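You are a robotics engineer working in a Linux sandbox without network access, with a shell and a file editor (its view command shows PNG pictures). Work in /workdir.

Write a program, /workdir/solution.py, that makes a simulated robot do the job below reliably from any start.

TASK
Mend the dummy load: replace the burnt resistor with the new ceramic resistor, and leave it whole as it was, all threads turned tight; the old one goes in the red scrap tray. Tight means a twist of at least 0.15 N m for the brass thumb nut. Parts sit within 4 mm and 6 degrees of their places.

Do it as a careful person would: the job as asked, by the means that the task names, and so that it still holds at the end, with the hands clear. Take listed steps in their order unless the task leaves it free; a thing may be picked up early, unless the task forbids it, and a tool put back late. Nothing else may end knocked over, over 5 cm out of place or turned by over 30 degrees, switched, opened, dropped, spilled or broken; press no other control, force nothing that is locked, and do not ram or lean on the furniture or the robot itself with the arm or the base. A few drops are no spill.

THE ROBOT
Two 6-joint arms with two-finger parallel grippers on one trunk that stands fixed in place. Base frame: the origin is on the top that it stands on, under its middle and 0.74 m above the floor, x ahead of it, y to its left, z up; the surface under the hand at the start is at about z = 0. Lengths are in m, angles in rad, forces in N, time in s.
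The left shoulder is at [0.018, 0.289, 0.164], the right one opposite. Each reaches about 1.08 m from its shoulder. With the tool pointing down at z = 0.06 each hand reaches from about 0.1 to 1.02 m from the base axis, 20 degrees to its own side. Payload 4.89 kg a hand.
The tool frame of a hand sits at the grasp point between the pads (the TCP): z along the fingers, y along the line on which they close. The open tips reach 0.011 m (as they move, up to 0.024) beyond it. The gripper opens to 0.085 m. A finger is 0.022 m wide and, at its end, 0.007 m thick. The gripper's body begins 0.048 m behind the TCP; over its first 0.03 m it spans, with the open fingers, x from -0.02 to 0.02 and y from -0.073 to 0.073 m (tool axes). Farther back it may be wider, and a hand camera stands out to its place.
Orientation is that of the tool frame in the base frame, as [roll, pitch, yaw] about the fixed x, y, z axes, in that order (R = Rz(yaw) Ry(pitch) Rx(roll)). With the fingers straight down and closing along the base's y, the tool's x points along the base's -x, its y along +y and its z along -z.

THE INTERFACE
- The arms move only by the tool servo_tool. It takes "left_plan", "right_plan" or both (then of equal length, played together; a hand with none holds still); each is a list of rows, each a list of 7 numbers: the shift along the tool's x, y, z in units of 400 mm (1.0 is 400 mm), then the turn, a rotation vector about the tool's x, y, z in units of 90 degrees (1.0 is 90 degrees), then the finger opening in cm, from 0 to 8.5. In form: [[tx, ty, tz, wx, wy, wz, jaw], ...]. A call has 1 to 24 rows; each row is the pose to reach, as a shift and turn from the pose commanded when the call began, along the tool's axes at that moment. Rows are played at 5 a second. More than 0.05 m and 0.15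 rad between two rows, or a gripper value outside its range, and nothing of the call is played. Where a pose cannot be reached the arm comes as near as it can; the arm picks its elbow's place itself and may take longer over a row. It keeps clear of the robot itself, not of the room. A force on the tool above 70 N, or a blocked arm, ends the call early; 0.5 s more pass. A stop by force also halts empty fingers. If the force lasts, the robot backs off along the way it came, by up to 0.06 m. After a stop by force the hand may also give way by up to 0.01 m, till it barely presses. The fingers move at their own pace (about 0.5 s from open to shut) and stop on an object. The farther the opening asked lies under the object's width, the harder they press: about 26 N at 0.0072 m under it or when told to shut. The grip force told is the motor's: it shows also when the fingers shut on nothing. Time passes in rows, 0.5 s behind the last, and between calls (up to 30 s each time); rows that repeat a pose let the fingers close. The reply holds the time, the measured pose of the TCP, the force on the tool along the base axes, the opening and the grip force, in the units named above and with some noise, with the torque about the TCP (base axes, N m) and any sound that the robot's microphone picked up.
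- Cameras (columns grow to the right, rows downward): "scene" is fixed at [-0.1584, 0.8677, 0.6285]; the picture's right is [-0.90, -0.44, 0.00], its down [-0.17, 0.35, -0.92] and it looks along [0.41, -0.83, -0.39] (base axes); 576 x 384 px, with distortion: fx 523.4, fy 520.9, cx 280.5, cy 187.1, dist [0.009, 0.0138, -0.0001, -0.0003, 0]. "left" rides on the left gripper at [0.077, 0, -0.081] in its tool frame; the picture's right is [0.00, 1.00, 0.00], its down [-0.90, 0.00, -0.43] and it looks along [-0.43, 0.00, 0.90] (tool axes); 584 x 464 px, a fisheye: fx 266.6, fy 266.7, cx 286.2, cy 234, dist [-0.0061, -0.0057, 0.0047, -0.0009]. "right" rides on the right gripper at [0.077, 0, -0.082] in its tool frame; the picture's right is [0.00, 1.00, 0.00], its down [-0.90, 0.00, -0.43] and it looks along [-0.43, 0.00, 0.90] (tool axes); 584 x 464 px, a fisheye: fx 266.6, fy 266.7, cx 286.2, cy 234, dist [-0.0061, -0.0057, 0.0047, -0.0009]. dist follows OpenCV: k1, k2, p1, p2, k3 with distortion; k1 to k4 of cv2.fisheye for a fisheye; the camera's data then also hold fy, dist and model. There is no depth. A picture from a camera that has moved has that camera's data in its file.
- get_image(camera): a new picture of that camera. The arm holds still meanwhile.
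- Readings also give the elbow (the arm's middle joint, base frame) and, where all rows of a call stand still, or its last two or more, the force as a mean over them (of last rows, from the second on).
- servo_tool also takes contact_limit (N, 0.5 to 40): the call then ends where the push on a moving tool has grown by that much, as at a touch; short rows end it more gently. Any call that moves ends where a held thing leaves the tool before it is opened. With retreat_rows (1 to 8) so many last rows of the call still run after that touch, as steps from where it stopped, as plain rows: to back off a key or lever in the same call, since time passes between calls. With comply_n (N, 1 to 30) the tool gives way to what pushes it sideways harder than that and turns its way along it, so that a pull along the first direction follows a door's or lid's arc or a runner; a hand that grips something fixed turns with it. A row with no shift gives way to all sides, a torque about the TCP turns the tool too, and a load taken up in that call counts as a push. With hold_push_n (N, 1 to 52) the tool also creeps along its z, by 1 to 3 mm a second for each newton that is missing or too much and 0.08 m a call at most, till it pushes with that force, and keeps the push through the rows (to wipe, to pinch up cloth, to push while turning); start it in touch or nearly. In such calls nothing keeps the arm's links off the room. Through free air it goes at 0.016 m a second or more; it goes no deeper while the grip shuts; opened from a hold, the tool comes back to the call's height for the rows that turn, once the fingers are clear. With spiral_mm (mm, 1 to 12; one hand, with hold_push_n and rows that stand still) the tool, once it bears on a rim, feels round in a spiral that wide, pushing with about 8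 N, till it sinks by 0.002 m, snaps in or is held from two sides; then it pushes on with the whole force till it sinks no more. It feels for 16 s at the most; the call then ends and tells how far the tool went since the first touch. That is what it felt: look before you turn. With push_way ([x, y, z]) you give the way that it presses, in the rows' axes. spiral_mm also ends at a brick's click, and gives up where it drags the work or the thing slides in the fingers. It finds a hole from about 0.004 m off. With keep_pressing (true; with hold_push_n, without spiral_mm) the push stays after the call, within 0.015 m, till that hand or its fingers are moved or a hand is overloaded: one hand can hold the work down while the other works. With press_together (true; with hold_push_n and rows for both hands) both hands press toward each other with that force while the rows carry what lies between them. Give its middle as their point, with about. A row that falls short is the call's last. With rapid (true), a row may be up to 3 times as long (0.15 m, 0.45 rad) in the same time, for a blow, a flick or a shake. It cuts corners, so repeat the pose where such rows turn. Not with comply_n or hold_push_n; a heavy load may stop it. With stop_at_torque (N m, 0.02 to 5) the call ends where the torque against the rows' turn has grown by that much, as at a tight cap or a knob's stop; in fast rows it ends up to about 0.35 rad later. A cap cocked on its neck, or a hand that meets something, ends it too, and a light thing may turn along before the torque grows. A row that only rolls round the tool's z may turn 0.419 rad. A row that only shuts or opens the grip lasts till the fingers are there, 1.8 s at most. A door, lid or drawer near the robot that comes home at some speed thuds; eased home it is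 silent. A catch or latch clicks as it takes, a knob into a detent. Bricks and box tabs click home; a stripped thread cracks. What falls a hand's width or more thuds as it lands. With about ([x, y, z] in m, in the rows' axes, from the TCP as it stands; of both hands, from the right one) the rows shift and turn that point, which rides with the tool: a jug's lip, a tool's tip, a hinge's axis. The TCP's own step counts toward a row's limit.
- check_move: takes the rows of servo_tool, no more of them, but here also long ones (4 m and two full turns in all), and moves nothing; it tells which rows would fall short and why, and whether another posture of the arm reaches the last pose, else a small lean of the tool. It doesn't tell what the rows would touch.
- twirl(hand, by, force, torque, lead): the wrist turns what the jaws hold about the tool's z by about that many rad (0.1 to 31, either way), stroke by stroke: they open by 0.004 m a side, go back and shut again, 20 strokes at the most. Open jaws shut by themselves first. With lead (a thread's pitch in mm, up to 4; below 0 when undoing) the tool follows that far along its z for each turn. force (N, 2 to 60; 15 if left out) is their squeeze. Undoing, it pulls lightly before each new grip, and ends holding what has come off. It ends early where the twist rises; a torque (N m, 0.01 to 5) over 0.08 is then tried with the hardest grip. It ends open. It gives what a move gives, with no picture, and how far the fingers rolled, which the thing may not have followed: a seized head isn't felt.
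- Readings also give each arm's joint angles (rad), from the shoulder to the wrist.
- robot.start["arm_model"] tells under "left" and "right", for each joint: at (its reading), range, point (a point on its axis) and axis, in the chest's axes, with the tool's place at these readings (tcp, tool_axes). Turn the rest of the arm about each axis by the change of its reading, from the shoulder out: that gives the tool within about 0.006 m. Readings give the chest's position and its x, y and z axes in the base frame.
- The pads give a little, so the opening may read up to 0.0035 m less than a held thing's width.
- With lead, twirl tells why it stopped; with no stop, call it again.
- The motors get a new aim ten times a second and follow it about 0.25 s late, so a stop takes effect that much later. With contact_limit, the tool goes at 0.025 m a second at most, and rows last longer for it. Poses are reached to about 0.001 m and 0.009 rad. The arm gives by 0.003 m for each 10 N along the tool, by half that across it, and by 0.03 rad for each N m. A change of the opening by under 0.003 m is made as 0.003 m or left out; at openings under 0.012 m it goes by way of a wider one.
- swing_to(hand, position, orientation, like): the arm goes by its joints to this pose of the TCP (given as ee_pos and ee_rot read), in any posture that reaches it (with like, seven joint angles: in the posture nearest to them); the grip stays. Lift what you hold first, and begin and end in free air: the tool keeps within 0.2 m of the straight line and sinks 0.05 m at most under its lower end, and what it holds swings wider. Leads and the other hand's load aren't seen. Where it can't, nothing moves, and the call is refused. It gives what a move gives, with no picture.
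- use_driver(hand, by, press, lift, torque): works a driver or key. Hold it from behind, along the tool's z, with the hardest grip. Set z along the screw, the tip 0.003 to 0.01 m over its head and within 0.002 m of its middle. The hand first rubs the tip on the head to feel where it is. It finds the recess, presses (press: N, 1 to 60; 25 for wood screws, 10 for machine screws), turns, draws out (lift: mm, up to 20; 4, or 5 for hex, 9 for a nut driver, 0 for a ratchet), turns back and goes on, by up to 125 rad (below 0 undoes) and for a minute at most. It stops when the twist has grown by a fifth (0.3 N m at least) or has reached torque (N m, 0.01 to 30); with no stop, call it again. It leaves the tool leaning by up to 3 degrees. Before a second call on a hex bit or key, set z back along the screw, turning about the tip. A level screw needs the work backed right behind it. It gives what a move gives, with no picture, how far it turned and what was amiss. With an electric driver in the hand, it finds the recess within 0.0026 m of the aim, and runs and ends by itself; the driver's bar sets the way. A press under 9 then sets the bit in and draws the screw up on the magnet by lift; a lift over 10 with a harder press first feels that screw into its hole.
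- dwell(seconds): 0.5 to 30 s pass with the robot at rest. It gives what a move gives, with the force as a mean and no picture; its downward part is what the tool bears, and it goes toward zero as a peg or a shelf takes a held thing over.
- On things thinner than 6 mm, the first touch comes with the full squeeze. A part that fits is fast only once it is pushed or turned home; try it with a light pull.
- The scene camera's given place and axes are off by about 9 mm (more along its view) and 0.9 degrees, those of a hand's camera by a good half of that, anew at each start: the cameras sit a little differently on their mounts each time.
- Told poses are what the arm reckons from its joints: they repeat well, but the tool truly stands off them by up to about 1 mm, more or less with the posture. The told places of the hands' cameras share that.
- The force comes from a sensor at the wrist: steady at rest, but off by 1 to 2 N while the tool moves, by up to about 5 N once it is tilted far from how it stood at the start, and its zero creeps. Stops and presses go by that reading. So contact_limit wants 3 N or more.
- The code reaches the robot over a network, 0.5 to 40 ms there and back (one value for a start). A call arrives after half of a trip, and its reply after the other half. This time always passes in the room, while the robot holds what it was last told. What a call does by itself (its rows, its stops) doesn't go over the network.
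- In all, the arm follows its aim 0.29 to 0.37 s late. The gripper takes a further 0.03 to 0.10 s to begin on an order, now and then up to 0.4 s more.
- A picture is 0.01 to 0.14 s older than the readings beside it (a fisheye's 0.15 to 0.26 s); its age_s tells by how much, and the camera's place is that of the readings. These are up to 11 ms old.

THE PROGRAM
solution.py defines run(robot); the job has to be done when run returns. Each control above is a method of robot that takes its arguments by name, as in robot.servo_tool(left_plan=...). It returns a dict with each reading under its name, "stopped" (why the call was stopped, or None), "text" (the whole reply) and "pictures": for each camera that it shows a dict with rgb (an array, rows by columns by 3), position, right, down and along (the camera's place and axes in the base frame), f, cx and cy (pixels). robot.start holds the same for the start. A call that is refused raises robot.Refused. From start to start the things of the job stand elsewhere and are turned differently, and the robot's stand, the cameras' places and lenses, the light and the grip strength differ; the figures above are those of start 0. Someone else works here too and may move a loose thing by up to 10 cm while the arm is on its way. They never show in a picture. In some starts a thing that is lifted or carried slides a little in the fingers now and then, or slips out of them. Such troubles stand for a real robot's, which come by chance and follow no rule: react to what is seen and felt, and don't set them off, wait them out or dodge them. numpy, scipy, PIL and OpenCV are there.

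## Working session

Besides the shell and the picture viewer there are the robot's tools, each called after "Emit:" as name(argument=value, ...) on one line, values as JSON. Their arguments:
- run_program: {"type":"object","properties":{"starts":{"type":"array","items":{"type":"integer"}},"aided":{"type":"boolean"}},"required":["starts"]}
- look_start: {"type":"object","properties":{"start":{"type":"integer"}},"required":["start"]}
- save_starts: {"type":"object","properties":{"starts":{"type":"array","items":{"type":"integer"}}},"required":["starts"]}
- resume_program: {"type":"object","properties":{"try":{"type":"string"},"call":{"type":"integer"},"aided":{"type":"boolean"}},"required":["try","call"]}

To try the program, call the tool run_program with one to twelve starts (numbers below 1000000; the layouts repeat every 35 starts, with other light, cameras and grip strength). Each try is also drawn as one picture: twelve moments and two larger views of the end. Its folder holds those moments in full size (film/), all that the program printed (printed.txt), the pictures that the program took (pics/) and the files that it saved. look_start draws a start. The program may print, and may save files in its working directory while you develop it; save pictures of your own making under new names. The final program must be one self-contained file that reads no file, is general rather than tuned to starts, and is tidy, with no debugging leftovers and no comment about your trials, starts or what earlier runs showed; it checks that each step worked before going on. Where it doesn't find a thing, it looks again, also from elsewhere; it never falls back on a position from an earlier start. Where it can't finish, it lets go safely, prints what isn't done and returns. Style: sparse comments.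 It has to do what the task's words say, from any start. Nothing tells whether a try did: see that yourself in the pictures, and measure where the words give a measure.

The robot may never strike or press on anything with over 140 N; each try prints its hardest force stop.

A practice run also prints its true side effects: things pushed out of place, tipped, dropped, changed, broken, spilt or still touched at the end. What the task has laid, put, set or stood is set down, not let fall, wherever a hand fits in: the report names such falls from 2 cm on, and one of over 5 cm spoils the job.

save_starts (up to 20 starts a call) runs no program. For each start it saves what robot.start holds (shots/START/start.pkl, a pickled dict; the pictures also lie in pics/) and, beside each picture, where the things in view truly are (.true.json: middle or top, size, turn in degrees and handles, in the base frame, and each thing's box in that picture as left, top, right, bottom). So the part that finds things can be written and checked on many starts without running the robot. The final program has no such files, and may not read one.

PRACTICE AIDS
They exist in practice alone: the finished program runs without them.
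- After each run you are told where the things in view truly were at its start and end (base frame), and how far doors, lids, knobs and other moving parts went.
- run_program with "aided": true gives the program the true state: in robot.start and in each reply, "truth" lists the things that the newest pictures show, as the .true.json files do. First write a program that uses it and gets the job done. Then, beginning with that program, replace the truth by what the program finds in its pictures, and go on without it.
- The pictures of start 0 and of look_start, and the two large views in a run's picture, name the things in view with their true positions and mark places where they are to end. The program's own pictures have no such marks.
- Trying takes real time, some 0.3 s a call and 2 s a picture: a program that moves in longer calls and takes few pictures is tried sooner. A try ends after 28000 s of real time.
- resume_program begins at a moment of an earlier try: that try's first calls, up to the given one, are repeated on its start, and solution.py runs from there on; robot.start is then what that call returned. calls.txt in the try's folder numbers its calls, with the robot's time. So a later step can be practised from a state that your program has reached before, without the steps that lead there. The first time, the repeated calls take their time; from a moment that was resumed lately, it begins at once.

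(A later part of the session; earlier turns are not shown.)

```bash
cd /workdir && cat dev/p2_job.py
```

```text
@lru_cache(None)
def gripper_points(opening):
    """Points on the outside of the fingers, the gripper's body and its camera, in hand axes."""
    tip, half = finger_reach(opening), opening / 2
    points = [lattice(np.linspace(-0.1, -0.04, 5), np.linspace(-0.02, 0.02, 4), 0.058),
              lattice([-0.02, 0, 0.02], np.linspace(-0.04, 0.04, 7), 0.048)]
    for height in np.arange(0, 0.081, 0.008):
        thick = np.interp(height, [0.018, 0.03, 0.045, 0.075], [0.008, 0.018, 0.033, 0.05])
        wide = np.interp(height, [0.025, 0.06], [0.011, 0.02])
        ys = np.linspace(half, min(half + thick, 0.073), 4)
        points.append(lattice(np.linspace(-wide, wide, 5), np.r_[ys, -ys], height - tip))
    return np.vstack([grid.reshape(-1, 3) for grid in points])


def wrist_points(hand):
    """The middles of the wrist's housings."""
    column = carry(hand, np.outer([0.12, 0.18, 0.242], UP))
    across = frame(yaw=wrist_middle(column[-1]))[:3, Y]
    bend = column[-1] + 0.1 * unit(np.cross(hand[:3, Z], across))
    return np.vstack([column, bend, bend - 0.127 * across])


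def lowest(hand, opening):
    return (gripper_points(opening) @ hand[Z, :3]).min() + hand[Z, 3]


def way_out(hand):
    """The steepest way up between the pads."""
    return unit(UP - hand[:3, Y] * hand[Z, Y])


def wrist_middle(point):
    return np.arctan2(*(np.asarray(point[:2]) - SHOULDER)[::-1])


def hand_goal(pose):
    goal, middle = numbers(pose), wrist_middle(pose[:2, 3])
    goal[YAW] = middle + wrap(goal[YAW] - middle)
    return goal


def raised(goal, height, way=UP):
    return np.asarray(goal) + np.r_[height * way, 0, 0, 0]


def can_lean(hand):
    return lean(hand) < 1.2 and hand[Z, X] < 0.55


def strain(hand):
    """How awkward the hand's lean is; it leans best with its camera up."""
    return lean(hand) ** 2 * (2 if hand[Z, X] > 0.01 else 1) + 2 * hand[Z, Y] ** 2


def closing_axes(part, pose):
    """The lines in the part's axes along which it can be gripped, each with its width there."""
    if part.round:
        level_line = np.arctan2(pose[Z, X], -pose[Z, Y]) if abs(pose[Z, Z]) < 0.99 else 0.0
        lines = [(line, part.size[Y]) for line in carry(frame(yaw=level_line), circle(12))]
        lines += [(way * UP, part.size[Z]) for way in (1, -1)]
    else:
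        lines = [(way * axis, width) for axis, width in zip(AXES, part.size) for way in (1, -1)]
    return [(line, width) for line, width in lines if width < WIDEST_HOLD and abs(pose[Z, :3] @ line) < 0.65]


def holds(part, pose, floor):
    """All ways to take a part that lies anyhow and to put it down flat again, each with its cost."""
    pad_points = list(product((0, 0.004, -0.004, 0.007, -0.007), (0.007, 0.004, 0.002)))
    length = AXES[part.size.argmax()] * (part.size.max() / 2 - 0.012)
    for closing, width in closing_axes(part, pose):
        ahead = unit(np.cross(closing, pose[Z, :3]))
        upright = np.c_[ahead, closing, np.cross(ahead, closing)]
        first = AXES[X] if abs(closing[Z]) > 0.5 else UP
        ups = [way * axis for axis in (first, np.cross(first, closing)) for way in (1, -1)]
        stances = [part.stance(up, closing) for up in ups]
        stances = [stance for stance in stances if part.top(stance) < 6 * part.size.min()]
        shifts = (0,) if part.round or abs(length @ closing) > 0 else (0, 0.5, -0.5, 1, -1)
        for shift, tilt, (aside, deep) in product(shifts, np.radians(np.arange(-60, 61, 15)), pad_points):
            grasp = placed(upright, part.middle + shift * length) @ frame(tilt=tilt)
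            grasp = grasp @ placed(AXES, (-aside, 0, finger_reach(width) - deep))
            if not can_lean(pose @ grasp) or lowest(pose @ grasp, width) < floor + 0.001:
                continue
            cost = strain(pose @ grasp) + 0.5 * abs(shift) + 60 * (0.007 - deep) + 20 * abs(aside)
            for stance in stances:
                hang = max(0.001 - lowest(stance @ grasp, width), 0)
                if can_lean(stance @ grasp) and hang < 0.008:
                    yield cost + strain(stance @ grasp) + 100 * hang, Hold(grasp, width, stance)


class Arm:
    """One arm. Goals are (x, y, z, roll, tilt, yaw) of the hand; yaw counts whole turns of the wrist."""

    def __init__(self, robot, side):
        self.robot, self.side = robot, side
        self.read(robot.start)
        self.aim, self.jaw = self.at.copy(), min(self.opening, 0.085)

    def read(self, reply):
        def get(name):
            return np.array(reply[f'{self.side}_{name}'], float)

        self.pose = frame(*get('ee_pos'), *get('ee_rot')) @ np.diag([*FLIP, 1])
        self.force, self.twist, self.opening = get('ft_force'), float(get('moment')[2]), float(get('opening'))
        joints = get('joint angles') * (1 if self.side == 'right' else -1)
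        self.at, self.wrist = numbers(self.pose), joints[6]
        self.at[YAW] = joints[0] - joints[6] + wrap(self.at[YAW] - joints[0] + joints[6])

    def plan(self, steps):
        rows = [np.r_[shift * FLIP / 0.4, turn * FLIP / (np.pi / 2), 100 * self.jaw].tolist() for shift, turn in steps]
        return {f'{self.side}_plan': rows}

    def steps_to(self, goals):
        shifts = [between(frame(*self.aim), frame(*goal)) for goal in goals]
        return [(shift[:3, 3], Rotation.from_matrix(shift[:3, :3]).as_rotvec()) for shift in shifts]

    def reaches(self, goals):
        if abs(goals[-1][YAW] - wrist_middle(goals[-1])) > WRIST_RANGE:
            return False
        path = [self.aim]
        for goal in goals:
            path += list(np.linspace(path[-1], goal, int(abs(goal[YAW] - path[-1][YAW]) / 1.5) + 2)[1:])
        return 'fall short' not in self.robot.check_move(**self.plan(self.steps_to(path[1:])))['text']

    def play(self, steps, **options):
        """Tells whether the rows ended at the force or torque asked for; any other stop is a setback."""
        reply = self.robot.servo_tool(**self.plan(steps), **options)
        self.read(reply)
        stop = reply['stopped'] or ''
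        if 'asked' not in stop and (stop or 'out of reach' in reply['text']):
            self.aim = self.at.copy()
            raise Setback(stop) if stop else OutOfReach('a place is out of reach')
        return bool(stop)

    def move(self, goal, jaw=None, step=0.045, still=0, **options):
        """Goes straight to the goal; tells whether a touch ended the move."""
        self.jaw = self.jaw if jaw is None else min(jaw, 0.085)
        start, change = self.aim, np.asarray(goal, float) - self.aim
        count = max(1, int(np.ceil(max(np.linalg.norm(change[:3]) / step, np.linalg.norm(change[3:]) / 0.14))))
        path = [start + change * min(k / count, 1) for k in range(1, count + still + 1)]
        for piece in np.array_split(path, (len(path) + 19) // 20):
            if self.play(self.steps_to(piece), **options):
                weight = change * [1, 1, 1, 1e-3, 1e-3, 1e-3]
                self.aim = start + change * np.clip((self.at - start) @ weight / (change @ weight + 1e-12), 0, 1)
                return True
            self.aim = piece[-1]
        return False

    def rise(self, height, **options):
        return self.move(raised(self.aim, height), **options)

    def settle(self, goal, tolerance, lever=0.0):
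        """The joints stick and slip, so the hand comes in afresh till it rests near enough to the goal."""
        for attempt in range(12):
            miss = goal - self.at
            if np.hypot(*miss[:2]) + lever * abs(miss[YAW]) < tolerance * (1 + attempt / 16):
                return
            target = self.aim + 0.35 * miss
            self.play(self.steps_to([target + [0.002, -0.001, 0.002, 0, 0, 0.15 * lever], target]))
            self.aim = target

    def spin(self, angle, lead=0.0, pace=0.41, **options):
        """Rolls the hand about its own axis, rising by lead for each turn to the left; tells of a torque stop."""
        count = int(np.ceil(abs(angle) / pace)) or 1
        angles = angle * np.arange(1, count + 1) / count
        stopped = self.play([(UP * a * lead / (2 * np.pi), UP * a) for a in angles], **options)
        end = frame(*self.aim) @ frame(z=angle * lead / (2 * np.pi), yaw=angle)
        self.aim = self.at.copy() if stopped else numbers(end)
        self.aim[YAW] = self.at[YAW] + wrap(self.aim[YAW] - self.at[YAW])
        return stopped

    def grip(self, jaw):
        self.move(self.aim, jaw, still=1)
        return self.opening

    def wait(self, seconds=0.5):
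        self.read(self.robot.dwell(seconds=seconds))


class Job:
    def __init__(self, robot):
        self.robot, self.arm, self.camera = robot, Arm(robot, HAND), Camera()
        self.board = BOARD_Z
        self.load = self.bench = None       # the load's pose now, and as first seen
        self.places = {SINK: 0.0, SOCKET: 0.0, HOOD: 0.0, BAR: 0.0, **dict(zip(NUTS, STUDS))}
        self.fitted = {SINK, SOCKET, HOOD, BAR, BURNT, *NUTS}
        self.lying = {}                     # the last known poses of loose things
        self.turns = dict.fromkeys(NUTS, 0.0)
        self.held = self.inside = None      # the part in the fingers and its pose there
        self.carrying = None                # how it is held, once it has been lifted
        self.failed_grasps = []
        self.hood_play = np.eye(4)          # how far the hood sits off the middle of its place
        self.label = self.own_label = None

    # What is known of the bench

    def seat(self, part):
        return self.load @ frame(self.places[part], 0, part.seat)

    def sound_resistors(self):
        return [self.load @ frame(x, 0, RESISTOR.seat) for x in POCKETS if x != self.places.get(BURNT)]

    def on_load(self, pose):
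        return (abs(between(self.load, pose)[:2, 3]) < [0.104, 0.05]).all()

    def on_bench(self, pose):
        x, y = between(self.bench, pose)[:2, 3]
        return abs(x) < 0.45 and -0.16 < y < 0.26

    def on_board(self, part, pose):
        return abs(part.bottom(pose) - self.board) < 0.004

    def things(self, part, tint=None):
        """The boxes of all known things but the part, or of those of one colour."""
        known = [(other, self.seat(other)) for other in self.places if other in self.fitted]
        known += [(SOUND, pose) for pose in self.sound_resistors()] + list(self.lying.items())
        return [(pose, box) for other, pose in known if other is not part and tint in (None, other.tint)
                for box in other.boxes]

    def rivals(self, part):
        """The known things that could be mistaken for the part."""
        return [] if part is HOOD else self.things(part, HOOD.tint if part is RESISTOR else part.tint)

    def clearance(self, hand, opening, things):
        """The least gap between the hand and the things or the leaflet that leans behind the board."""
        def gap(points):
            leaflet = carry(np.linalg.inv(self.bench), points) @ [0, 0.89, 0.45] + 0.145
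            return min(gaps_to(things, points).min(), leaflet.min())

        wrist = wrist_points(hand)
        return min(gap(carry(hand, gripper_points(opening))), min(gap(wrist), wrist[:, Z].min() - self.board) - 0.05)

    def has_room(self, part, pose, hold, spare, margin):
        """Tells whether the open hand can come to the part, and go, without touching it or anything else."""
        things = self.things(part) + [(pose, part.box - [0, 0, 0, 0.004, 0.004, 0.004])]
        things += [(self.bench, BOARD_BOX)] * int(part.bottom(pose) < self.board - 0.004)
        hand = pose @ hold.grasp
        for change in (between(hand, other) for other in self.failed_grasps):
            if np.linalg.norm(change[:3, 3]) < 0.008 and abs(change[Y, Y]) > 0.9 and change[Z, Z] > 0.98:
                return False
        ways = [way_out(hand) * min(height, 0.03) + UP * max(height - 0.03, 0) for height in (0, 0.015, 0.03, 0.06)]
        return all(self.clearance(placed(AXES, way) @ hand, hold.width + spare, things) > margin for way in ways)

    # Moving and looking

    def passing_height(self, corners):
        """How high the hand must be to pass over everything between the corners; what it holds is kept low."""
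        if not self.held:
            return max([self.board + STUD_TOP] + [part.top(pose) for part, pose in self.lying.items()]) + 0.047
        points = np.vstack([gripper_points(round(self.arm.opening, 3))[::2], carry(self.inside, self.held.hull)])
        path = np.linspace(corners[:-1], corners[1:], 30).reshape(-1, 6)
        swept = np.vstack([carry(frame(*pose), points) - UP * pose[Z] for pose in path])
        heights = [self.board + LOW_CARRY - swept[:, Z].min()]
        for pose, box in self.things(self.held):
            middle, half = carry(pose, box[:3]), abs(pose[:3, :3]) @ box[3:] + [0.008, 0.008, 0.012]
            over = (abs(swept[:, :2] - middle[:2]) < half[:2]).all(1)
            heights.append(middle[Z] + half[Z] - swept[over, Z].min(initial=1))
        return max(heights)

    def route(self, goal):
        """Waypoints to over the goal: up, upright, across, and leaning as the goal does."""
        aim, upright, near = self.arm.aim, [1, 1, 1, 0, 0, 1], [0.01, 0.01, 0.003, 0.05, 0.05, 0.05]
        corners = np.array([aim, aim * upright, goal * upright, goal])
        corners[:, Z] = np.maximum(corners[:, Z], self.passing_height(corners))
        points = [aim]
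        for corner in corners[:-1]:
            if all((abs(corner - other) > near).any() for other in (points[-1], corners[-1])):
                points.append(corner)
        return points[1:] + [corners[-1]]

    def reaches(self, goal):
        return self.arm.reaches(self.route(goal) + [goal])

    def travel(self, goal, jaw=None):
        arm, route = self.arm, self.route(goal)
        for point in route:
            rising = np.linalg.norm((point - arm.aim)[:2]) < 0.001 and point is not route[-1]
            arm.move(point, None if rising else jaw, 0.025 if self.held or rising else 0.045)
        if (abs(arm.aim - arm.at) > [0.0015, 0.0015, 0.002, 0.015, 0.015, 0.015]).any():
            arm.aim = arm.at.copy()
            arm.move(route[-1])

    def picture(self):
        self.arm.wait()
        picture = self.robot.get_image(camera=HAND)['pictures'][HAND]
        return View(picture, self.camera, self.arm.pose, self.arm.opening)

    def look_from(self, goal):
        with suppress(OutOfReach):
            self.travel(goal, None if self.held else 0.085)
        return self.picture()

    def look_down(self, pose, back=0.0, aside=0.0):
        """A picture with the camera straight over the pose, or so far off it; None if the hand cannot get there."""
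        for share, turn in product((1, 0.6), (0, -2.5, -1.2)):
            camera = frame(*pose[:2, 3], self.board + LOOK_HEIGHT, yaw=heading(self.load) + turn)
            hand = camera @ frame(CAMERA_BACK - share * back, share * aside)
            if self.clearance(hand, 0.085, []) > 0.018 and self.reaches(hand_goal(hand)):
                return self.look_from(hand_goal(hand))
< truncated lines 301-611 >
...lf.carrying), leeway=0.06)
        elif part:
            pose = arm.pose @ self.inside
            self.lying[part] = frame(z=self.board - part.bottom(pose)) @ pose
            self.held = None
        if arm.jaw == 0:
            arm.grip(arm.opening + SPARE_OPENING / 2)
        self.travel(np.r_[arm.aim[:3], 0, 0, arm.aim[YAW]])

    def let_go(self):
        """Puts down whatever is still held and takes the hand away."""
        arm = self.arm
        with suppress(Exception):
            return self.recover()
        with suppress(Exception):
            arm.aim = arm.at.copy()
            if self.held and self.carrying:
                arm.rise(-arm.at[Z], step=0.003, contact_limit=4)
            arm.grip(arm.opening + SPARE_OPENING)
            arm.rise(LOOK_HEIGHT, step=0.01, contact_limit=10)

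    # Parts that lie badly

    def ready_pose(self, part, pose):
        """The pose by which the part can be taken in the usual way, from straight above; None if there is none."""
        if lean(pose) > 0.01 or not self.on_board(part, pose):
            return None
        first = frame(*pose[:3, 3], yaw=heading(self.load)) if part.round else pose
        options = [first @ frame(yaw=-turn) for turn in np.linspace(0, np.pi, 7 if part.round else 2)]
        for margin, option in product((0.004, 0.002), options):
            if self.has_room(part, option, part.hold, SPARE_OPENING, margin):
                if self.reaches(hand_goal(option @ part.hold.grasp)):
                    return option
        return None

    def ways_to_move(self, part, pose, gain=0):
        """Holds that fit round the part and save at least so many quarter turns, each with its spare opening."""
        turns, options, seen = part.turns_to_right(pose[Z, :3]), [], set()
        for cost, hold in holds(part, pose, min(self.board, part.bottom(pose))):
            left = part.turns_to_right(hold.stance[Z, :3])
            if left <= turns - gain:
                options += [(10 * left + cost + extra, hold, *room)
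                            for extra, *room in ((0, 0.012, 0.004), (0.5, 0.008, 0.003), (1.5, 0.006, 0.001))]
        for _, hold, spare, margin in sorted(options, key=lambda option: option[0]):
            kind = tuple(np.round(np.r_[hold.grasp[:3, :3], hold.stance[:3, :3]], 2).flat)
            if kind not in seen and self.has_room(part, pose, hold, spare, margin):
                seen.add(kind)
                if self.reaches(hand_goal(pose @ hold.grasp)):
                    yield hold, spare

    def leads_on(self, part, pose):
        """Tells whether a part that lay so could be taken up, or turned further towards upright."""
        if lean(pose) < 0.01:
            return self.ready_pose(part, pose) is not None
        return part is BAR or any(self.ways_to_move(part, pose, 1))

    def rearrange(self, part, pose):
        """Lays the part in the clear, nearer to upright if it can; tells whether it found a way."""
        board = None
        for hold, spare in islice(self.ways_to_move(part, pose), 8):
            board = board or self.bare_board(part)
            for spot in islice(self.spots(part, hold, *board), 8):
                if self.leads_on(part, spot):
                    self.note(f'rearrange spare {spare} width {hold.width}', pose @ hold.grasp)
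                    self.note('  to', spot @ hold.grasp)
                    self.pick_up(part, pose, hold, spare)
                    self.set_down(spot)
                    return True
        return False

    def drag(self, part, pose):
        """Draws a part into the clear, or tips it off its narrow side, with the shut fingers pressed on top of it."""
        arm, things, hull = self.arm, self.things(part), carry(pose, part.hull)

        def merit(way):
            gaps = [min(gaps_to(things, hull + way * far).min(), 0.02) for far in (0.01, 0.02, DRAG)]
            return sum(gaps) - 0.005 * abs(way @ pose[:3, part.size.argmax()]) - 0.001 * way[X]

        way = max(circle(24), key=merit)
        top = np.r_[part.centre(pose)[:2, 3], part.top(pose) + finger_reach(0)]
        for margin, shift, turn in product((0.003, 0), (0, 0.004, 0.008), (0, 6, 3, 9, 1, 2, 4, 5, 7, 8, 10, 11)):
            hand = frame(*top + way * shift, yaw=np.arctan2(way[Y], way[X]) + turn * np.pi / 6)
            if all(self.clearance(placed(AXES, way * far) @ hand, 0.0, things) > margin for far in (0, DRAG)):
                goal = hand_goal(hand)
                if self.reaches(goal):
                    self.note(f'drag {way}', hand)
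                    self.travel(goal, 0.0)
                    if not arm.move(raised(goal, 0.004), step=0.005, contact_limit=4):
                        arm.rise(-0.014, step=0.001, contact_limit=3)
                    arm.move(raised(arm.aim, DRAG, way), step=0.004, contact_limit=14)
                    return True
        return False

    def lay_ready(self, part):
        """Finds a loose part, sees to it that it lies upright and free on the board, and gives its pose."""
        for _ in range(8):
            pose = self.find(part)
            ready = self.ready_pose(part, pose)
            if ready is not None:
                return ready
            on_edge = part is BAR and abs(pose[Z, Y]) > 0.9 and self.on_board(part, pose)
            if not (on_edge and self.drag(part, pose) or self.rearrange(part, pose) or self.drag(part, pose)):
                self.failed_grasps.clear()
                raise Setback(f'there is no room for the fingers at the {part.name}')
            if gaps_to(self.things(part, SINK.tint), carry(pose, part.hull)).min() < 0.03:
                with suppress(Setback):
                    self.track_load()
        raise Setback(f'the {part.name} lies awkwardly')

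    # Threads

    def grip_nut(self, nut, top, sense):
        """Takes the nut with the wrist at the end of its range from which it can turn in that sense."""
        yaw = wrist_middle(top) - sense * (WRIST_RANGE - 0.1)
        self.close_on(nut, np.r_[top + UP * nut.grip, 0, 0, yaw], nut.size[Y])

    def wind_back(self, nut, top, sense):
        arm = self.arm
        arm.grip(nut.size[Y] + SPARE_OPENING)
        arm.aim = arm.at.copy() if (abs(arm.aim - arm.at)[ROLL:] > 0.012).any() else arm.aim
        arm.spin(arm.wrist - sense * WRIST_RANGE)
        top[Z] = self.board + nut.seat + np.clip(self.turns[nut] * PITCH, 0, THREAD + 0.0005)
        hand = np.r_[top + UP * nut.grip, 0, 0, arm.aim[YAW]]
        arm.move(hand)
        arm.settle(hand, 0.0006)
        self.shut_on(nut, nut.size[Y])

    def turn_nut(self, nut, angle, **options):
        before = self.arm.at[YAW]
        stopped = self.arm.spin(angle, PITCH, **options)
        self.turns[nut] += (self.arm.at[YAW] - before) / (2 * np.pi)
        return stopped

    def comes_free(self):
        arm = self.arm
        arm.wait()
        bearing, start = arm.force[Z], arm.aim
        if not arm.rise(0.002, step=0.002, still=3, contact_limit=5) and arm.force[Z] - bearing > -3:
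            return True
        arm.move(start, step=0.002)
        return False

    def unscrew(self, nut):
        arm, spot = self.arm, self.free_spot(nut)
        top = self.find_on_stud(nut)
        self.grip_nut(nut, top, 1)
        for _ in range(14):
            self.turn_nut(nut, arm.wrist + WRIST_RANGE)
            if self.turns[nut] > THREAD / PITCH + 0.3 and self.comes_free():
                self.take_hold(nut, arm.pose @ frame(z=-nut.grip), nut.hold)
                self.turns[nut] = THREAD / PITCH
                if arm.rise(nut.entry + 0.002, step=0.002, contact_limit=5):
                    break
                self.carrying = nut.hold
                return self.set_down(spot)
            self.wind_back(nut, top, 1)
        raise Setback(f'the {nut.name} does not come off')

    def steady_twist(self):
        readings = []
        for _ in range(3):
            self.arm.wait()
            readings.append(self.arm.twist)
        return np.mean(readings)

    def screw_home(self, nut):
        arm, top = self.arm, self.find_on_stud(nut)
        self.grip_nut(nut, top, -1)
        arm.rise(-0.0008)
        for _ in range(20):
            if self.turn_nut(nut, arm.wrist - WRIST_RANGE, stop_at_torque=0.07) and self.nip_up(nut, top):
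                return
            if self.turns[nut] < -4:
                self.turns[nut] = THREAD / PITCH
                break
            self.wind_back(nut, top, -1)
        raise Setback(f'the {nut.name} does not get tight')

    def nip_up(self, nut, top):
        """Turns on in small steps till the twist is enough; tells whether it got there."""
        arm = self.arm
        arm.grip(nut.size[Y] + SPARE_OPENING)
        arm.aim = arm.at.copy()
        if arm.wrist > WRIST_RANGE - 1.8:
            arm.spin(arm.wrist - WRIST_RANGE + 2)
        hand = np.r_[top[:2], arm.at[Z], 0, 0, arm.aim[YAW]]
        arm.move(hand)
        arm.settle(hand, 0.0005)
        slack, twists = self.steady_twist(), [0.0, 0.0]
        self.shut_on(nut, nut.size[Y])
        while len(twists) < 14 and (len(twists) < 6 or twists[-1] > 0.06):
            self.turn_nut(nut, -0.09, pace=0.05)
            twists.append(arm.twist - slack)
            self.note(f'twist {self.turns[nut]:.2f} {twists[-1]:.3f} {slack:.3f}')
            if twists[-1] > TIGHT and twists[-2] > TIGHT_ENOUGH or min(twists[-3:]) > TIGHT_ENOUGH:
                arm.grip(nut.size[Y] + SPARE_OPENING)
                return True
        return False

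    # The steps

    def make_room(self):
        idle = Arm(self.robot, IDLE_HAND)
        for x, y, z, yaw in ((0.42, idle.aim[Y], 0.4, 0), (0.4, 0.53, 0.5, 0.6), (0.22, 0.62, 0.62, 1.3),
                             (0.06, 0.63, 0.66, 2.0)):
            idle.move((x, y, z, 0, 0, yaw))

    def take_nut_off(self, nut):
        if nut not in self.fitted and apart(nut.centre(self.find(nut)), self.seat(nut)) > 0.004:
            return self.lay_ready(nut)
        self.lying.pop(nut, None)
        self.fitted.add(nut)
        self.unscrew(nut)

    def take_off(self, part):
        if part not in self.fitted:
            return self.lay_ready(part)
        spot = self.free_spot(part)
        pose, _ = fit([self.track_load()], part.edges, self.seat(part), reaches=(4, 3, 2, 1.5))
        self.pick_up(part, pose)
        self.set_down(spot)

    def find_burnt(self):
        view = self.track_load()
        patch = lattice([-0.005, 0.005], np.linspace(-0.012, 0.012, 7), 0.0)
        lights = [np.median(view.sample(view.smooth[..., 1], carry(self.load @ frame(x, 0, BURNT.seat), patch)))
                  for x in POCKETS]
        if min(lights) > 0.7 * np.median(lights):
            raise Setback('no resistor looks burnt')
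        self.places[BURNT] = self.places[RESISTOR] = POCKETS[int(np.argmin(lights))]
        self.label = max((imprint(view, pose) for pose in self.sound_resistors()), key=np.std)

    def pass_beside(self, towards):
        """Carries a resistor to beside its pocket, so that it need not be lifted over the studs."""
        side = np.sign(between(self.load, towards)[Y, 3])
        self.travel(self.goal_for(self.seat(self.held) @ frame(y=0.08 * side)))

    def in_tray(self):
        tray = self.find(TRAY)
        floor = self.board + TRAY_FLOOR + BURNT.size[Z]
        for pose, _ in candidates(self.look_over(tray), BURNT, floor, None):
            if (abs(between(tray, pose)[:2, 3]) < TRAY.size[:2] / 2 - 0.008).all():
                self.lying[BURNT] = pose
                return True
        return False

    def scrap_burnt(self):
        if BURNT in self.fitted:
            self.find(TRAY)
            self.track_load()
            self.pick_up(BURNT, self.seat(BURNT))
            self.pass_beside(self.lying[TRAY])
        elif self.in_tray():
            return
        else:
            self.pick_up(BURNT, self.lay_ready(BURNT))
        tray = turned_near(self.lying[TRAY], wrist_middle(self.lying[TRAY][:2, 3]))
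        self.set_down(level(tray, self.board + TRAY_FLOOR + BURNT.size[Z]), 0.005)
        if not self.in_tray():
            raise Setback('the burnt resistor is not in the tray')

    def fetch(self, part):
        if self.lying.get(part) is None or not self.on_load(self.lying[part]):
            self.track_load()
        ready = self.lay_ready(part)
        turn = between(ready, self.lying[part])
        self.pick_up(part, ready)
        if part in (HOOD, BAR):
            self.inside = self.inside @ turn

    def put_on(self, part):
        self.fetch(part)
        if part is RESISTOR:
            self.pass_beside(self.lying[part])
        self.insert(self.seat(part))
        self.check_seated(part)

    def start_nut(self, nut):
        self.fetch(nut)
        self.insert(self.seat(nut) @ frame(z=THREAD))
        self.turns[nut] = THREAD / PITCH
        self.find_on_stud(nut)
        del self.lying[nut]
        self.fitted.add(nut)

    def tighten(self, nut):
        if nut not in self.fitted:
            self.start_nut(nut)
        self.screw_home(nut)
        if self.turns[nut] * PITCH > THREAD / 2:
            self.unscrew(nut)
            raise Setback(f'the {nut.name} jammed before it was down')

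    def check_result(self):
        self.scrap_burnt()
        self.track_load()
        for nut in NUTS:
            self.find_on_stud(nut)
        next(self.surveys())

    def steps(self):
        steps = [('making room for the working arm', self.make_room), ('finding the dummy load', self.find_load)]
        steps += [(f'taking the {nut.name} off', partial(self.take_nut_off, nut)) for nut in NUTS]
        steps += [(f'taking the {part.name} off', partial(self.take_off, part)) for part in (HOOD, BAR)]
        steps += [('finding the burnt resistor', self.find_burnt), ('scrapping the burnt resistor', self.scrap_burnt)]
        steps += [(f'fitting the {part.name}', partial(self.put_on, part)) for part in (RESISTOR, BAR, HOOD)]
        steps += [(f'putting the {nut.name} on', partial(self.start_nut, nut)) for nut in NUTS]
        steps += [(f'tightening the {nut.name}', partial(self.tighten, nut)) for nut in NUTS]
        return steps + [('checking the result', self.check_result)]

    def persist(self, step):
        """Does a step, trying again after each setback; tells whether it got done."""
        for attempt in range(ATTEMPTS):
            try:
                if attempt:
                    self.recover()
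                step()
                return True
            except (Setback, self.robot.Refused) as trouble:
                print(f'Setback: {trouble}.')
        return False


def run(robot):
    job = Job(robot)
    steps = job.steps()
    try:
        while steps and job.persist(steps[0][1]):
            steps.pop(0)
    except Exception as error:
        print(f'Stopped by an error: {error!r}.')
    if steps:
        job.let_go()
        print('Not done: ' + ', '.join(name for name, _ in steps) + '.')
    else:
        print('The dummy load is mended.')
```

```bash
cd /workdir && sed -n 298,615p dev/p2_job.py
```

```text
            hand = camera @ frame(CAMERA_BACK - share * back, share * aside)
            if self.clearance(hand, 0.085, []) > 0.018 and self.reaches(hand_goal(hand)):
                return self.look_from(hand_goal(hand))
        return None

    def look_over(self, pose):
        view = self.look_down(pose)
        if view is None:
            raise Setback('a place cannot be looked at from above')
        return view

    def surveys(self):
        x, y = (0.33, 0.08) if self.bench is None else self.bench[:2, 3]
        for dx, dy, z, yaw in ((0.04, 0, 0.29, 0), (0.02, -0.2, 0.27, 0), (0.02, 0.2, 0.27, 0),
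                               (-0.04, 0, 0.27, 1.5), (0.08, 0, 0.35, 0)):
            goal = np.array([x + dx, y + dy, self.board + z, 0, 0, yaw])
            if self.reaches(goal):
                yield self.look_from(goal)

    # Finding things

    def find_load(self):
        for view in self.surveys():
            self.camera.balance(view)
            view = View(view.picture, self.camera, view.hand, view.opening)
            nuts = [pose for pose, score in candidates(view, NUT, self.board + NUT.seat, None) if score > 0.5]
            for hood, _ in candidates(view, HOOD, self.board + HOOD.seat, None):
                if all(any(apart(nut, hood @ frame(x)) < 0.015 for nut in nuts) for x in STUDS):
                    if self.calibrate_on(turned_near(hood, wrist_middle(hood[:2, 3]) + 0.5)):
                        return
        raise Setback('the dummy load was not found')

    def calibrate_on(self, hood):
        views = [self.look_from(hand_goal(hood @ frame(yaw=turn * np.pi / 2) @ frame(ahead, 0, height, tilt=tilt)))
                 for turn, ahead, height, tilt in ((-1, 0.05, 0.095, 0.35), (-1, 0.06, 0.065, 0), (-1, 0, 0.065, -0.45),
                                                   (1, 0.06, 0.065, 0), (0, 0, 0.065, 0), (0, 0.07, 0.065, 0))]
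        hood, share = calibrate(views, hood)
        if share < 0.7:
            self.camera.offset = np.eye(4)
            return False
        self.load = self.bench = hood @ frame(z=-HOOD.seat)
        self.board = self.load[2, 3]
        return True

    def measure_load(self, view, guess):
        """The load's pose near the guess, by its hood or else by its pockets; None if it is not there."""
        if HOOD in self.fitted:
            inside = frame(z=HOOD.seat) @ self.hood_play
            hood, share = max((fit([view], HOOD.edges, guess @ inside @ frame(x)) for x in (0, -0.008, 0.008)),
                              key=lambda item: item[1])
            return hood @ np.linalg.inv(inside) if share > 0.5 else None
        blinds = [RESISTOR.box + [x, 0, RESISTOR.seat, 0, 0, 0] for x in POCKETS]
        blinds += [BAR.box + [0, 0, BAR.seat, 0, 0, 0]] * (BAR in self.fitted)
        load, share = fit([view], FRAMES, guess, reaches=(8, 5, 3, 2, 1.5), blinds=blinds)
        return load if share > 0.65 else None

    def track_load(self):
        """Measures the load's place anew from above, and searches for it if it has gone."""
        for guess in chain([self.load], self.search(SINK)):
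            guess = turned_near(level(guess, self.board), heading(self.load))
            view = self.look_down(guess)
            load = view and self.measure_load(view, guess)
            if load is not None:
                self.load = load
                return view
        raise Setback('the dummy load was lost from sight')

    def sightings(self, view, part):
        """Rough poses of what looks like the part, on the bench or on the load; the best first."""
        found, rivals = [], self.rivals(part)
        for rest in (0,) if part in (SINK, TRAY) else (0, SINK.seat + 0.01, HOOD.seat):
            for pose, score in candidates(view, part, self.board + rest + part.size[Z], None):
                column = np.linspace(level(pose, self.board)[:3, 3], pose[:3, 3], 12)
                if self.on_bench(pose) and gaps_to(rivals, column).min() > 0.003:
                    if part is SINK or self.on_load(pose) == (rest > 0):
                        found.append((pose, score))
        return [pose for pose, _ in sorted(found, key=lambda item: -item[1])[:3]]

    def search(self, part):
        for view in self.surveys():
            yield from self.sightings(view, part)

    def inspect(self, part, guess):
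        """The part's likeliest pose near the guess, from pictures taken round it, and a score up to 1."""
        views = [self.look_down(guess, *offset) for offset in ((0.02, 0.1), (0.09, 0), (0.02, -0.1), (0, 0))]
        views = [view for view in views if view]
        if len(views) < 2:
            return guess, 0.0
        pose, score = locate(views, part, guess, self.board, self.rivals(part))
        self.note(f'located {part.name} {score:.2f}', pose)
        if not self.on_bench(pose) or gaps_to([(self.bench, BOARD_BOX)], part.centre(pose)[:3, 3]) < 0:
            return guess, 0.0
        pose = min(part.twins(pose), key=partial(turn_between, self.lying.get(part, pose)))
        pose = max(part.twins(pose), key=lambda twin: evidence(views, part, twin, self.board, self.label))
        if self.on_board(part, pose):
            pose = frame(z=self.board - part.bottom(pose)) @ pose
        if lean(pose) < 0.01:
            fine, share = fit(views[-1:], part.edges, pose, (X, Y) if part.round else FLAT, (3, 2, 1.5))
            pose = fine if share > 0.5 else pose
        self.note('posture', pose)
        return pose, score

    def find(self, part):
        """Looks for a loose part where it was last known to be, then all over the bench."""
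        guesses, tried, best, best_score = [], [], None, 0.2
        if part in self.lying:
            last = part.centre(self.lying[part])
            view = self.look_down(last)
            near = [pose for pose in self.sightings(view, part) if apart(pose, last) < 0.15] if view else []
            guesses = near + [last]
        for guess in chain(guesses, self.search(part)):
            if all(apart(guess, other) > 0.025 for other in tried):
                tried.append(guess)
                pose, score = self.inspect(part, guess)
                if score > best_score:
                    best, best_score = pose, score
                if score > 0.38:
                    break
        if best is None:
            raise Setback(f'the {part.name} was not found')
        self.lying[part] = best
        return best

    def find_on_stud(self, nut):
        """Where the top of a nut on its stud is."""
        for _ in range(2):
            guess = self.seat(nut) @ frame(z=np.clip(self.turns[nut] * PITCH, 0, THREAD))
            view = self.look_over(guess)
            for pose, _ in candidates(view, nut, guess[Z, 3], None):
                if apart(pose, guess) < 0.008:
                    pose, share = fit([view], NUT_RIM, pose, (X, Y), (8, 5, 3, 2))
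                    if share > 0.6:
                        return pose[:3, 3].copy()
            self.track_load()
        if self.turns[nut] * PITCH > THREAD - PITCH:
            self.fitted.discard(nut)
        raise Setback(f'the {nut.name} is not on its stud')

    def bare_board(self, part):
        """A grid on the board in the bench's axes, and how much bare board there is round each of its points."""
        view = next(self.surveys())
        for other in {RESISTOR, TRAY} - self.fitted - {part}:
            for pose, score in candidates(view, other, self.board + other.size[Z])[:1]:
                if score > 0.5 and self.on_bench(pose) and not self.on_load(pose):
                    self.lying.setdefault(other, pose)
        grid = lattice(np.arange(-0.32, 0.32, CELL), np.arange(-0.2, 0.2, CELL), 0.0)
        points = carry(self.bench, grid)
        bare = (view.sample(cv2.GaussianBlur(view.tint('board'), (0, 0), 1.5), points) > 0.5) & view.sees(points)
        return grid, cv2.distanceTransform(np.pad(bare, 1).astype(np.uint8), cv2.DIST_L2, 5)[1:-1, 1:-1] * CELL

    def spots(self, part, hold, grid, room):
        """Poses on bare board with room for the part and the hand, the nearest to the part's home first."""
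        yaws, costs = np.arange(-5, 7) * np.pi / 6, []
        for yaw in yaws:
            cells = np.round(carry(frame(yaw=yaw) @ hold.stance, part.hull)[:, 1::-1] / CELL).astype(np.int32)
            span = abs(cells).max()
            footprint = cv2.fillConvexPoly(np.zeros((2 * span + 1,) * 2, np.uint8), cv2.convexHull(cells + span), 1)
            free = cv2.erode(room, footprint)[::2, ::2]
            wrist = (self.bench @ frame(yaw=yaw) @ hold.stance @ hold.grasp)[:2, Z]
            cost = np.linalg.norm(grid[::2, ::2, :2] - part.home, axis=-1) + 8 * np.maximum(0.02 - free, 0)
            costs.append(np.where(free > 0.005, cost + 0.03 * abs(yaw) + 0.2 * wrist @ [-0.5, 0.85], np.inf))
        costs, refused = np.array(costs), []
        for index in np.argsort(costs, axis=None)[:8000]:
            k, i, j = np.unravel_index(index, costs.shape)
            if np.isinf(costs[k, i, j]) or len(refused) > 30:
                return
            pose = self.bench @ frame(*grid[2 * i, 2 * j], yaw=yaws[k]) @ hold.stance
            if all(abs(k - turn) > 1 or apart(pose, other) > 0.04 for turn, other in refused):
                if self.has_room(part, pose, hold, SPARE_OPENING, 0.006):
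                    if self.reaches(hand_goal(pose @ hold.grasp)):
                        yield pose
                    refused.append((k, pose))

    def free_spot(self, part, hold=None):
        for pose in self.spots(part, hold or part.hold, *self.bare_board(part)):
            return pose
        raise Setback(f'there is no room for the {part.name}')

    # Taking and putting

    def close_on(self, part, hand, width, spare=SPARE_OPENING):
        """Brings the open fingers round a part and shuts them."""
        arm, way = self.arm, way_out(frame(*hand))
        self.failed_grasps.append(frame(*hand))
        self.travel(raised(hand, 0.03, way), width + spare)
        if any(arm.move(goal, step=0.005, contact_limit=5) for goal in (raised(hand, 0.03, way), hand)):
            if arm.at[Z] - hand[Z] > 0.003:
                raise Setback(f'the fingers met something at the {part.name}')
            hand = raised(arm.aim, 0.002, way)
            arm.move(hand)
        arm.settle(hand, 0.0006)
        self.shut_on(part, width, spare)
        self.failed_grasps.clear()

    def shut_on(self, part, width, spare=SPARE_OPENING):
        if abs(self.arm.grip(0.0) - width) > 0.003:
            self.arm.grip(width + spare)
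            raise Setback(f'the {part.name} was not between the fingers')

    def pick_up(self, part, pose, hold=None, spare=SPARE_OPENING):
        hold = hold or part.hold
        self.close_on(part, hand_goal(pose @ hold.grasp), hold.width, spare)
        self.take_hold(part, pose, hold)
        if part is RESISTOR and hold is part.hold:
            self.read_label()
        self.arm.rise(0.001)
        if self.on_load(pose) and self.arm.rise(part.entry + 0.003, step=0.005, contact_limit=7):
            raise Setback(f'the {part.name} does not come free')
        self.carrying = hold

    def take_hold(self, part, pose, hold):
        self.held, self.inside, self.carrying = part, np.linalg.inv(hold.grasp), None
        self.inside[[X, Z], 3] = between(self.arm.pose, pose)[[X, Z], 3]
        self.fitted.discard(part)
        self.lying[part] = pose

    def read_label(self):
        """Takes the held resistor to be turned so that its print reads like that of the others."""
        view = self.picture()
        self.inside = max((self.inside @ frame(yaw=yaw) for yaw in (0, np.pi)),
                          key=lambda inside: likeness(view, view.hand @ inside, self.label, (5, 6)))
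        self.own_label = imprint(view, view.hand @ self.inside)

    def measure_held(self):
        """Measures the part's pose in the fingers, where it may have slid."""
        part, view = self.held, self.picture()
        if self.arm.opening < part.size[Y] - 0.004:
            raise Setback(f'the {part.name} left the fingers')
        starts = [view.hand @ self.inside @ frame(z=-slide) for slide in np.arange(-0.002, 0.011, 0.0005)]
        if part is RESISTOR:
            fits = [(start, likeness(view, start, self.own_label, (0, 5))) for start in starts]
        else:
            fits = [fit([view], part.edges, start, part.free, (4, 3, 2, 1.5)) for start in starts[4::8]]
        pose, share = max(fits, key=lambda item: item[1])
        self.note(f'held {share:.2f}', between(view.hand, pose))
        if share < 0.55:
            raise Setback(f'the {part.name} has shifted in the fingers')
        self.inside = between(view.hand, pose)

    def note(self, tag, pose=None):
        pass

    def goal_for(self, pose):
        return hand_goal(pose @ np.linalg.inv(self.inside))

    def height_over(self, pose):
        return (self.arm.pose @ self.inside)[Z, 3] - pose[Z, 3]

    def release(self, pose, spare=SPARE_OPENING):
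        self.lying[self.held] = pose
        self.held = None
        self.arm.grip(self.arm.opening + spare)

    def set_down(self, pose, spare=SPARE_OPENING, leeway=0.012):
        """Lowers the held part by touch onto a flat place and lets go."""
        arm, part, goal = self.arm, self.held, self.goal_for(pose)
        self.travel(goal)
        if not arm.move(raised(goal, 0.012), step=0.005, contact_limit=4):
            arm.move(raised(goal, -0.014), step=0.0015, contact_limit=4)
        if arm.opening < EMPTY:
            raise Setback(f'the {part.name} left the fingers')
        if self.height_over(pose) > leeway:
            raise Setback(f'the {part.name} met something on the way down')
        self.note(f'set {self.height_over(pose) * 1000:.1f}')
        self.release(pose, spare)

    def insert(self, pose):
        """Lowers the held part by touch into its place on the load and lets go."""
        arm, part = self.arm, self.held
        self.travel(self.goal_for(pose))
        self.measure_held()
        for shift in ((0, 0), (0, 0), (1, 0), (-1, 0), (0, 1), (0, -1), (1, 1), (-1, -1), (0, 2), (0, -2)):
            start = self.goal_for(pose) + np.r_[0.0007 * np.array(shift), part.entry + 0.003, 0, 0, 0]
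            if arm.aim[Z] < start[Z] - 0.001:
                arm.move(start, step=0.004)
            if not arm.move(start, step=0.004, contact_limit=4):
                arm.settle(start, *((0.00045, STUDS[1]) if part in (HOOD, BAR) else (0.0003,)))
                if not arm.rise(-part.entry - 0.015, step=0.001, contact_limit=4):
                    raise Setback(f'the {part.name} found nothing to rest on')
            self.note(f'down {shift} {self.height_over(pose) * 1000:.1f} F {arm.force}')
            if self.height_over(pose) > 0.002:
                self.measure_held()
            if self.height_over(pose) < 0.45 * part.entry:
                return self.release(pose)
            if self.height_over(pose) > part.entry + 0.006:
                break
        raise Setback(f'the {part.name} does not go into its place')

    def check_seated(self, part):
        seat = self.seat(part)
        view = self.look_over(seat)
        if part is RESISTOR:
            share = likeness(view, seat, self.label, (5, 5))
            self.note(f'seated {share:.2f}')
            seated = share > 0.6
        else:
            pose, share = fit([view], part.edges, seat, range(6) if part is HOOD else FLAT)
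            self.note(f'seated {share:.2f}', between(seat, pose))
            off = abs(numbers(between(seat, pose)))
            seated = share > 0.5 and (off < [0.0025, 0.0025, 0.0025, 0.04, 0.03, 0.08]).all()
        if not seated:
            raise Setback(f'the {part.name} does not sit in its place')
        if part is HOOD:
            self.hood_play = between(seat, fit([view], part.edges, seat)[0])
        del self.lying[part]
        self.fitted.add(part)

    def recover(self):
        """Gets the hand empty and clear after a setback."""
        arm, part = self.arm, self.held
        arm.wait()
        if part and self.carrying and arm.opening > EMPTY:
            arm.rise(0.02, step=0.005, contact_limit=8)
            self.set_down(self.free_spot(part, self.carrying), leeway=0.06)
        elif part:
            pose = arm.pose @ self.inside
            self.lying[part] = frame(z=self.board - part.bottom(pose)) @ pose
            self.held = None
```

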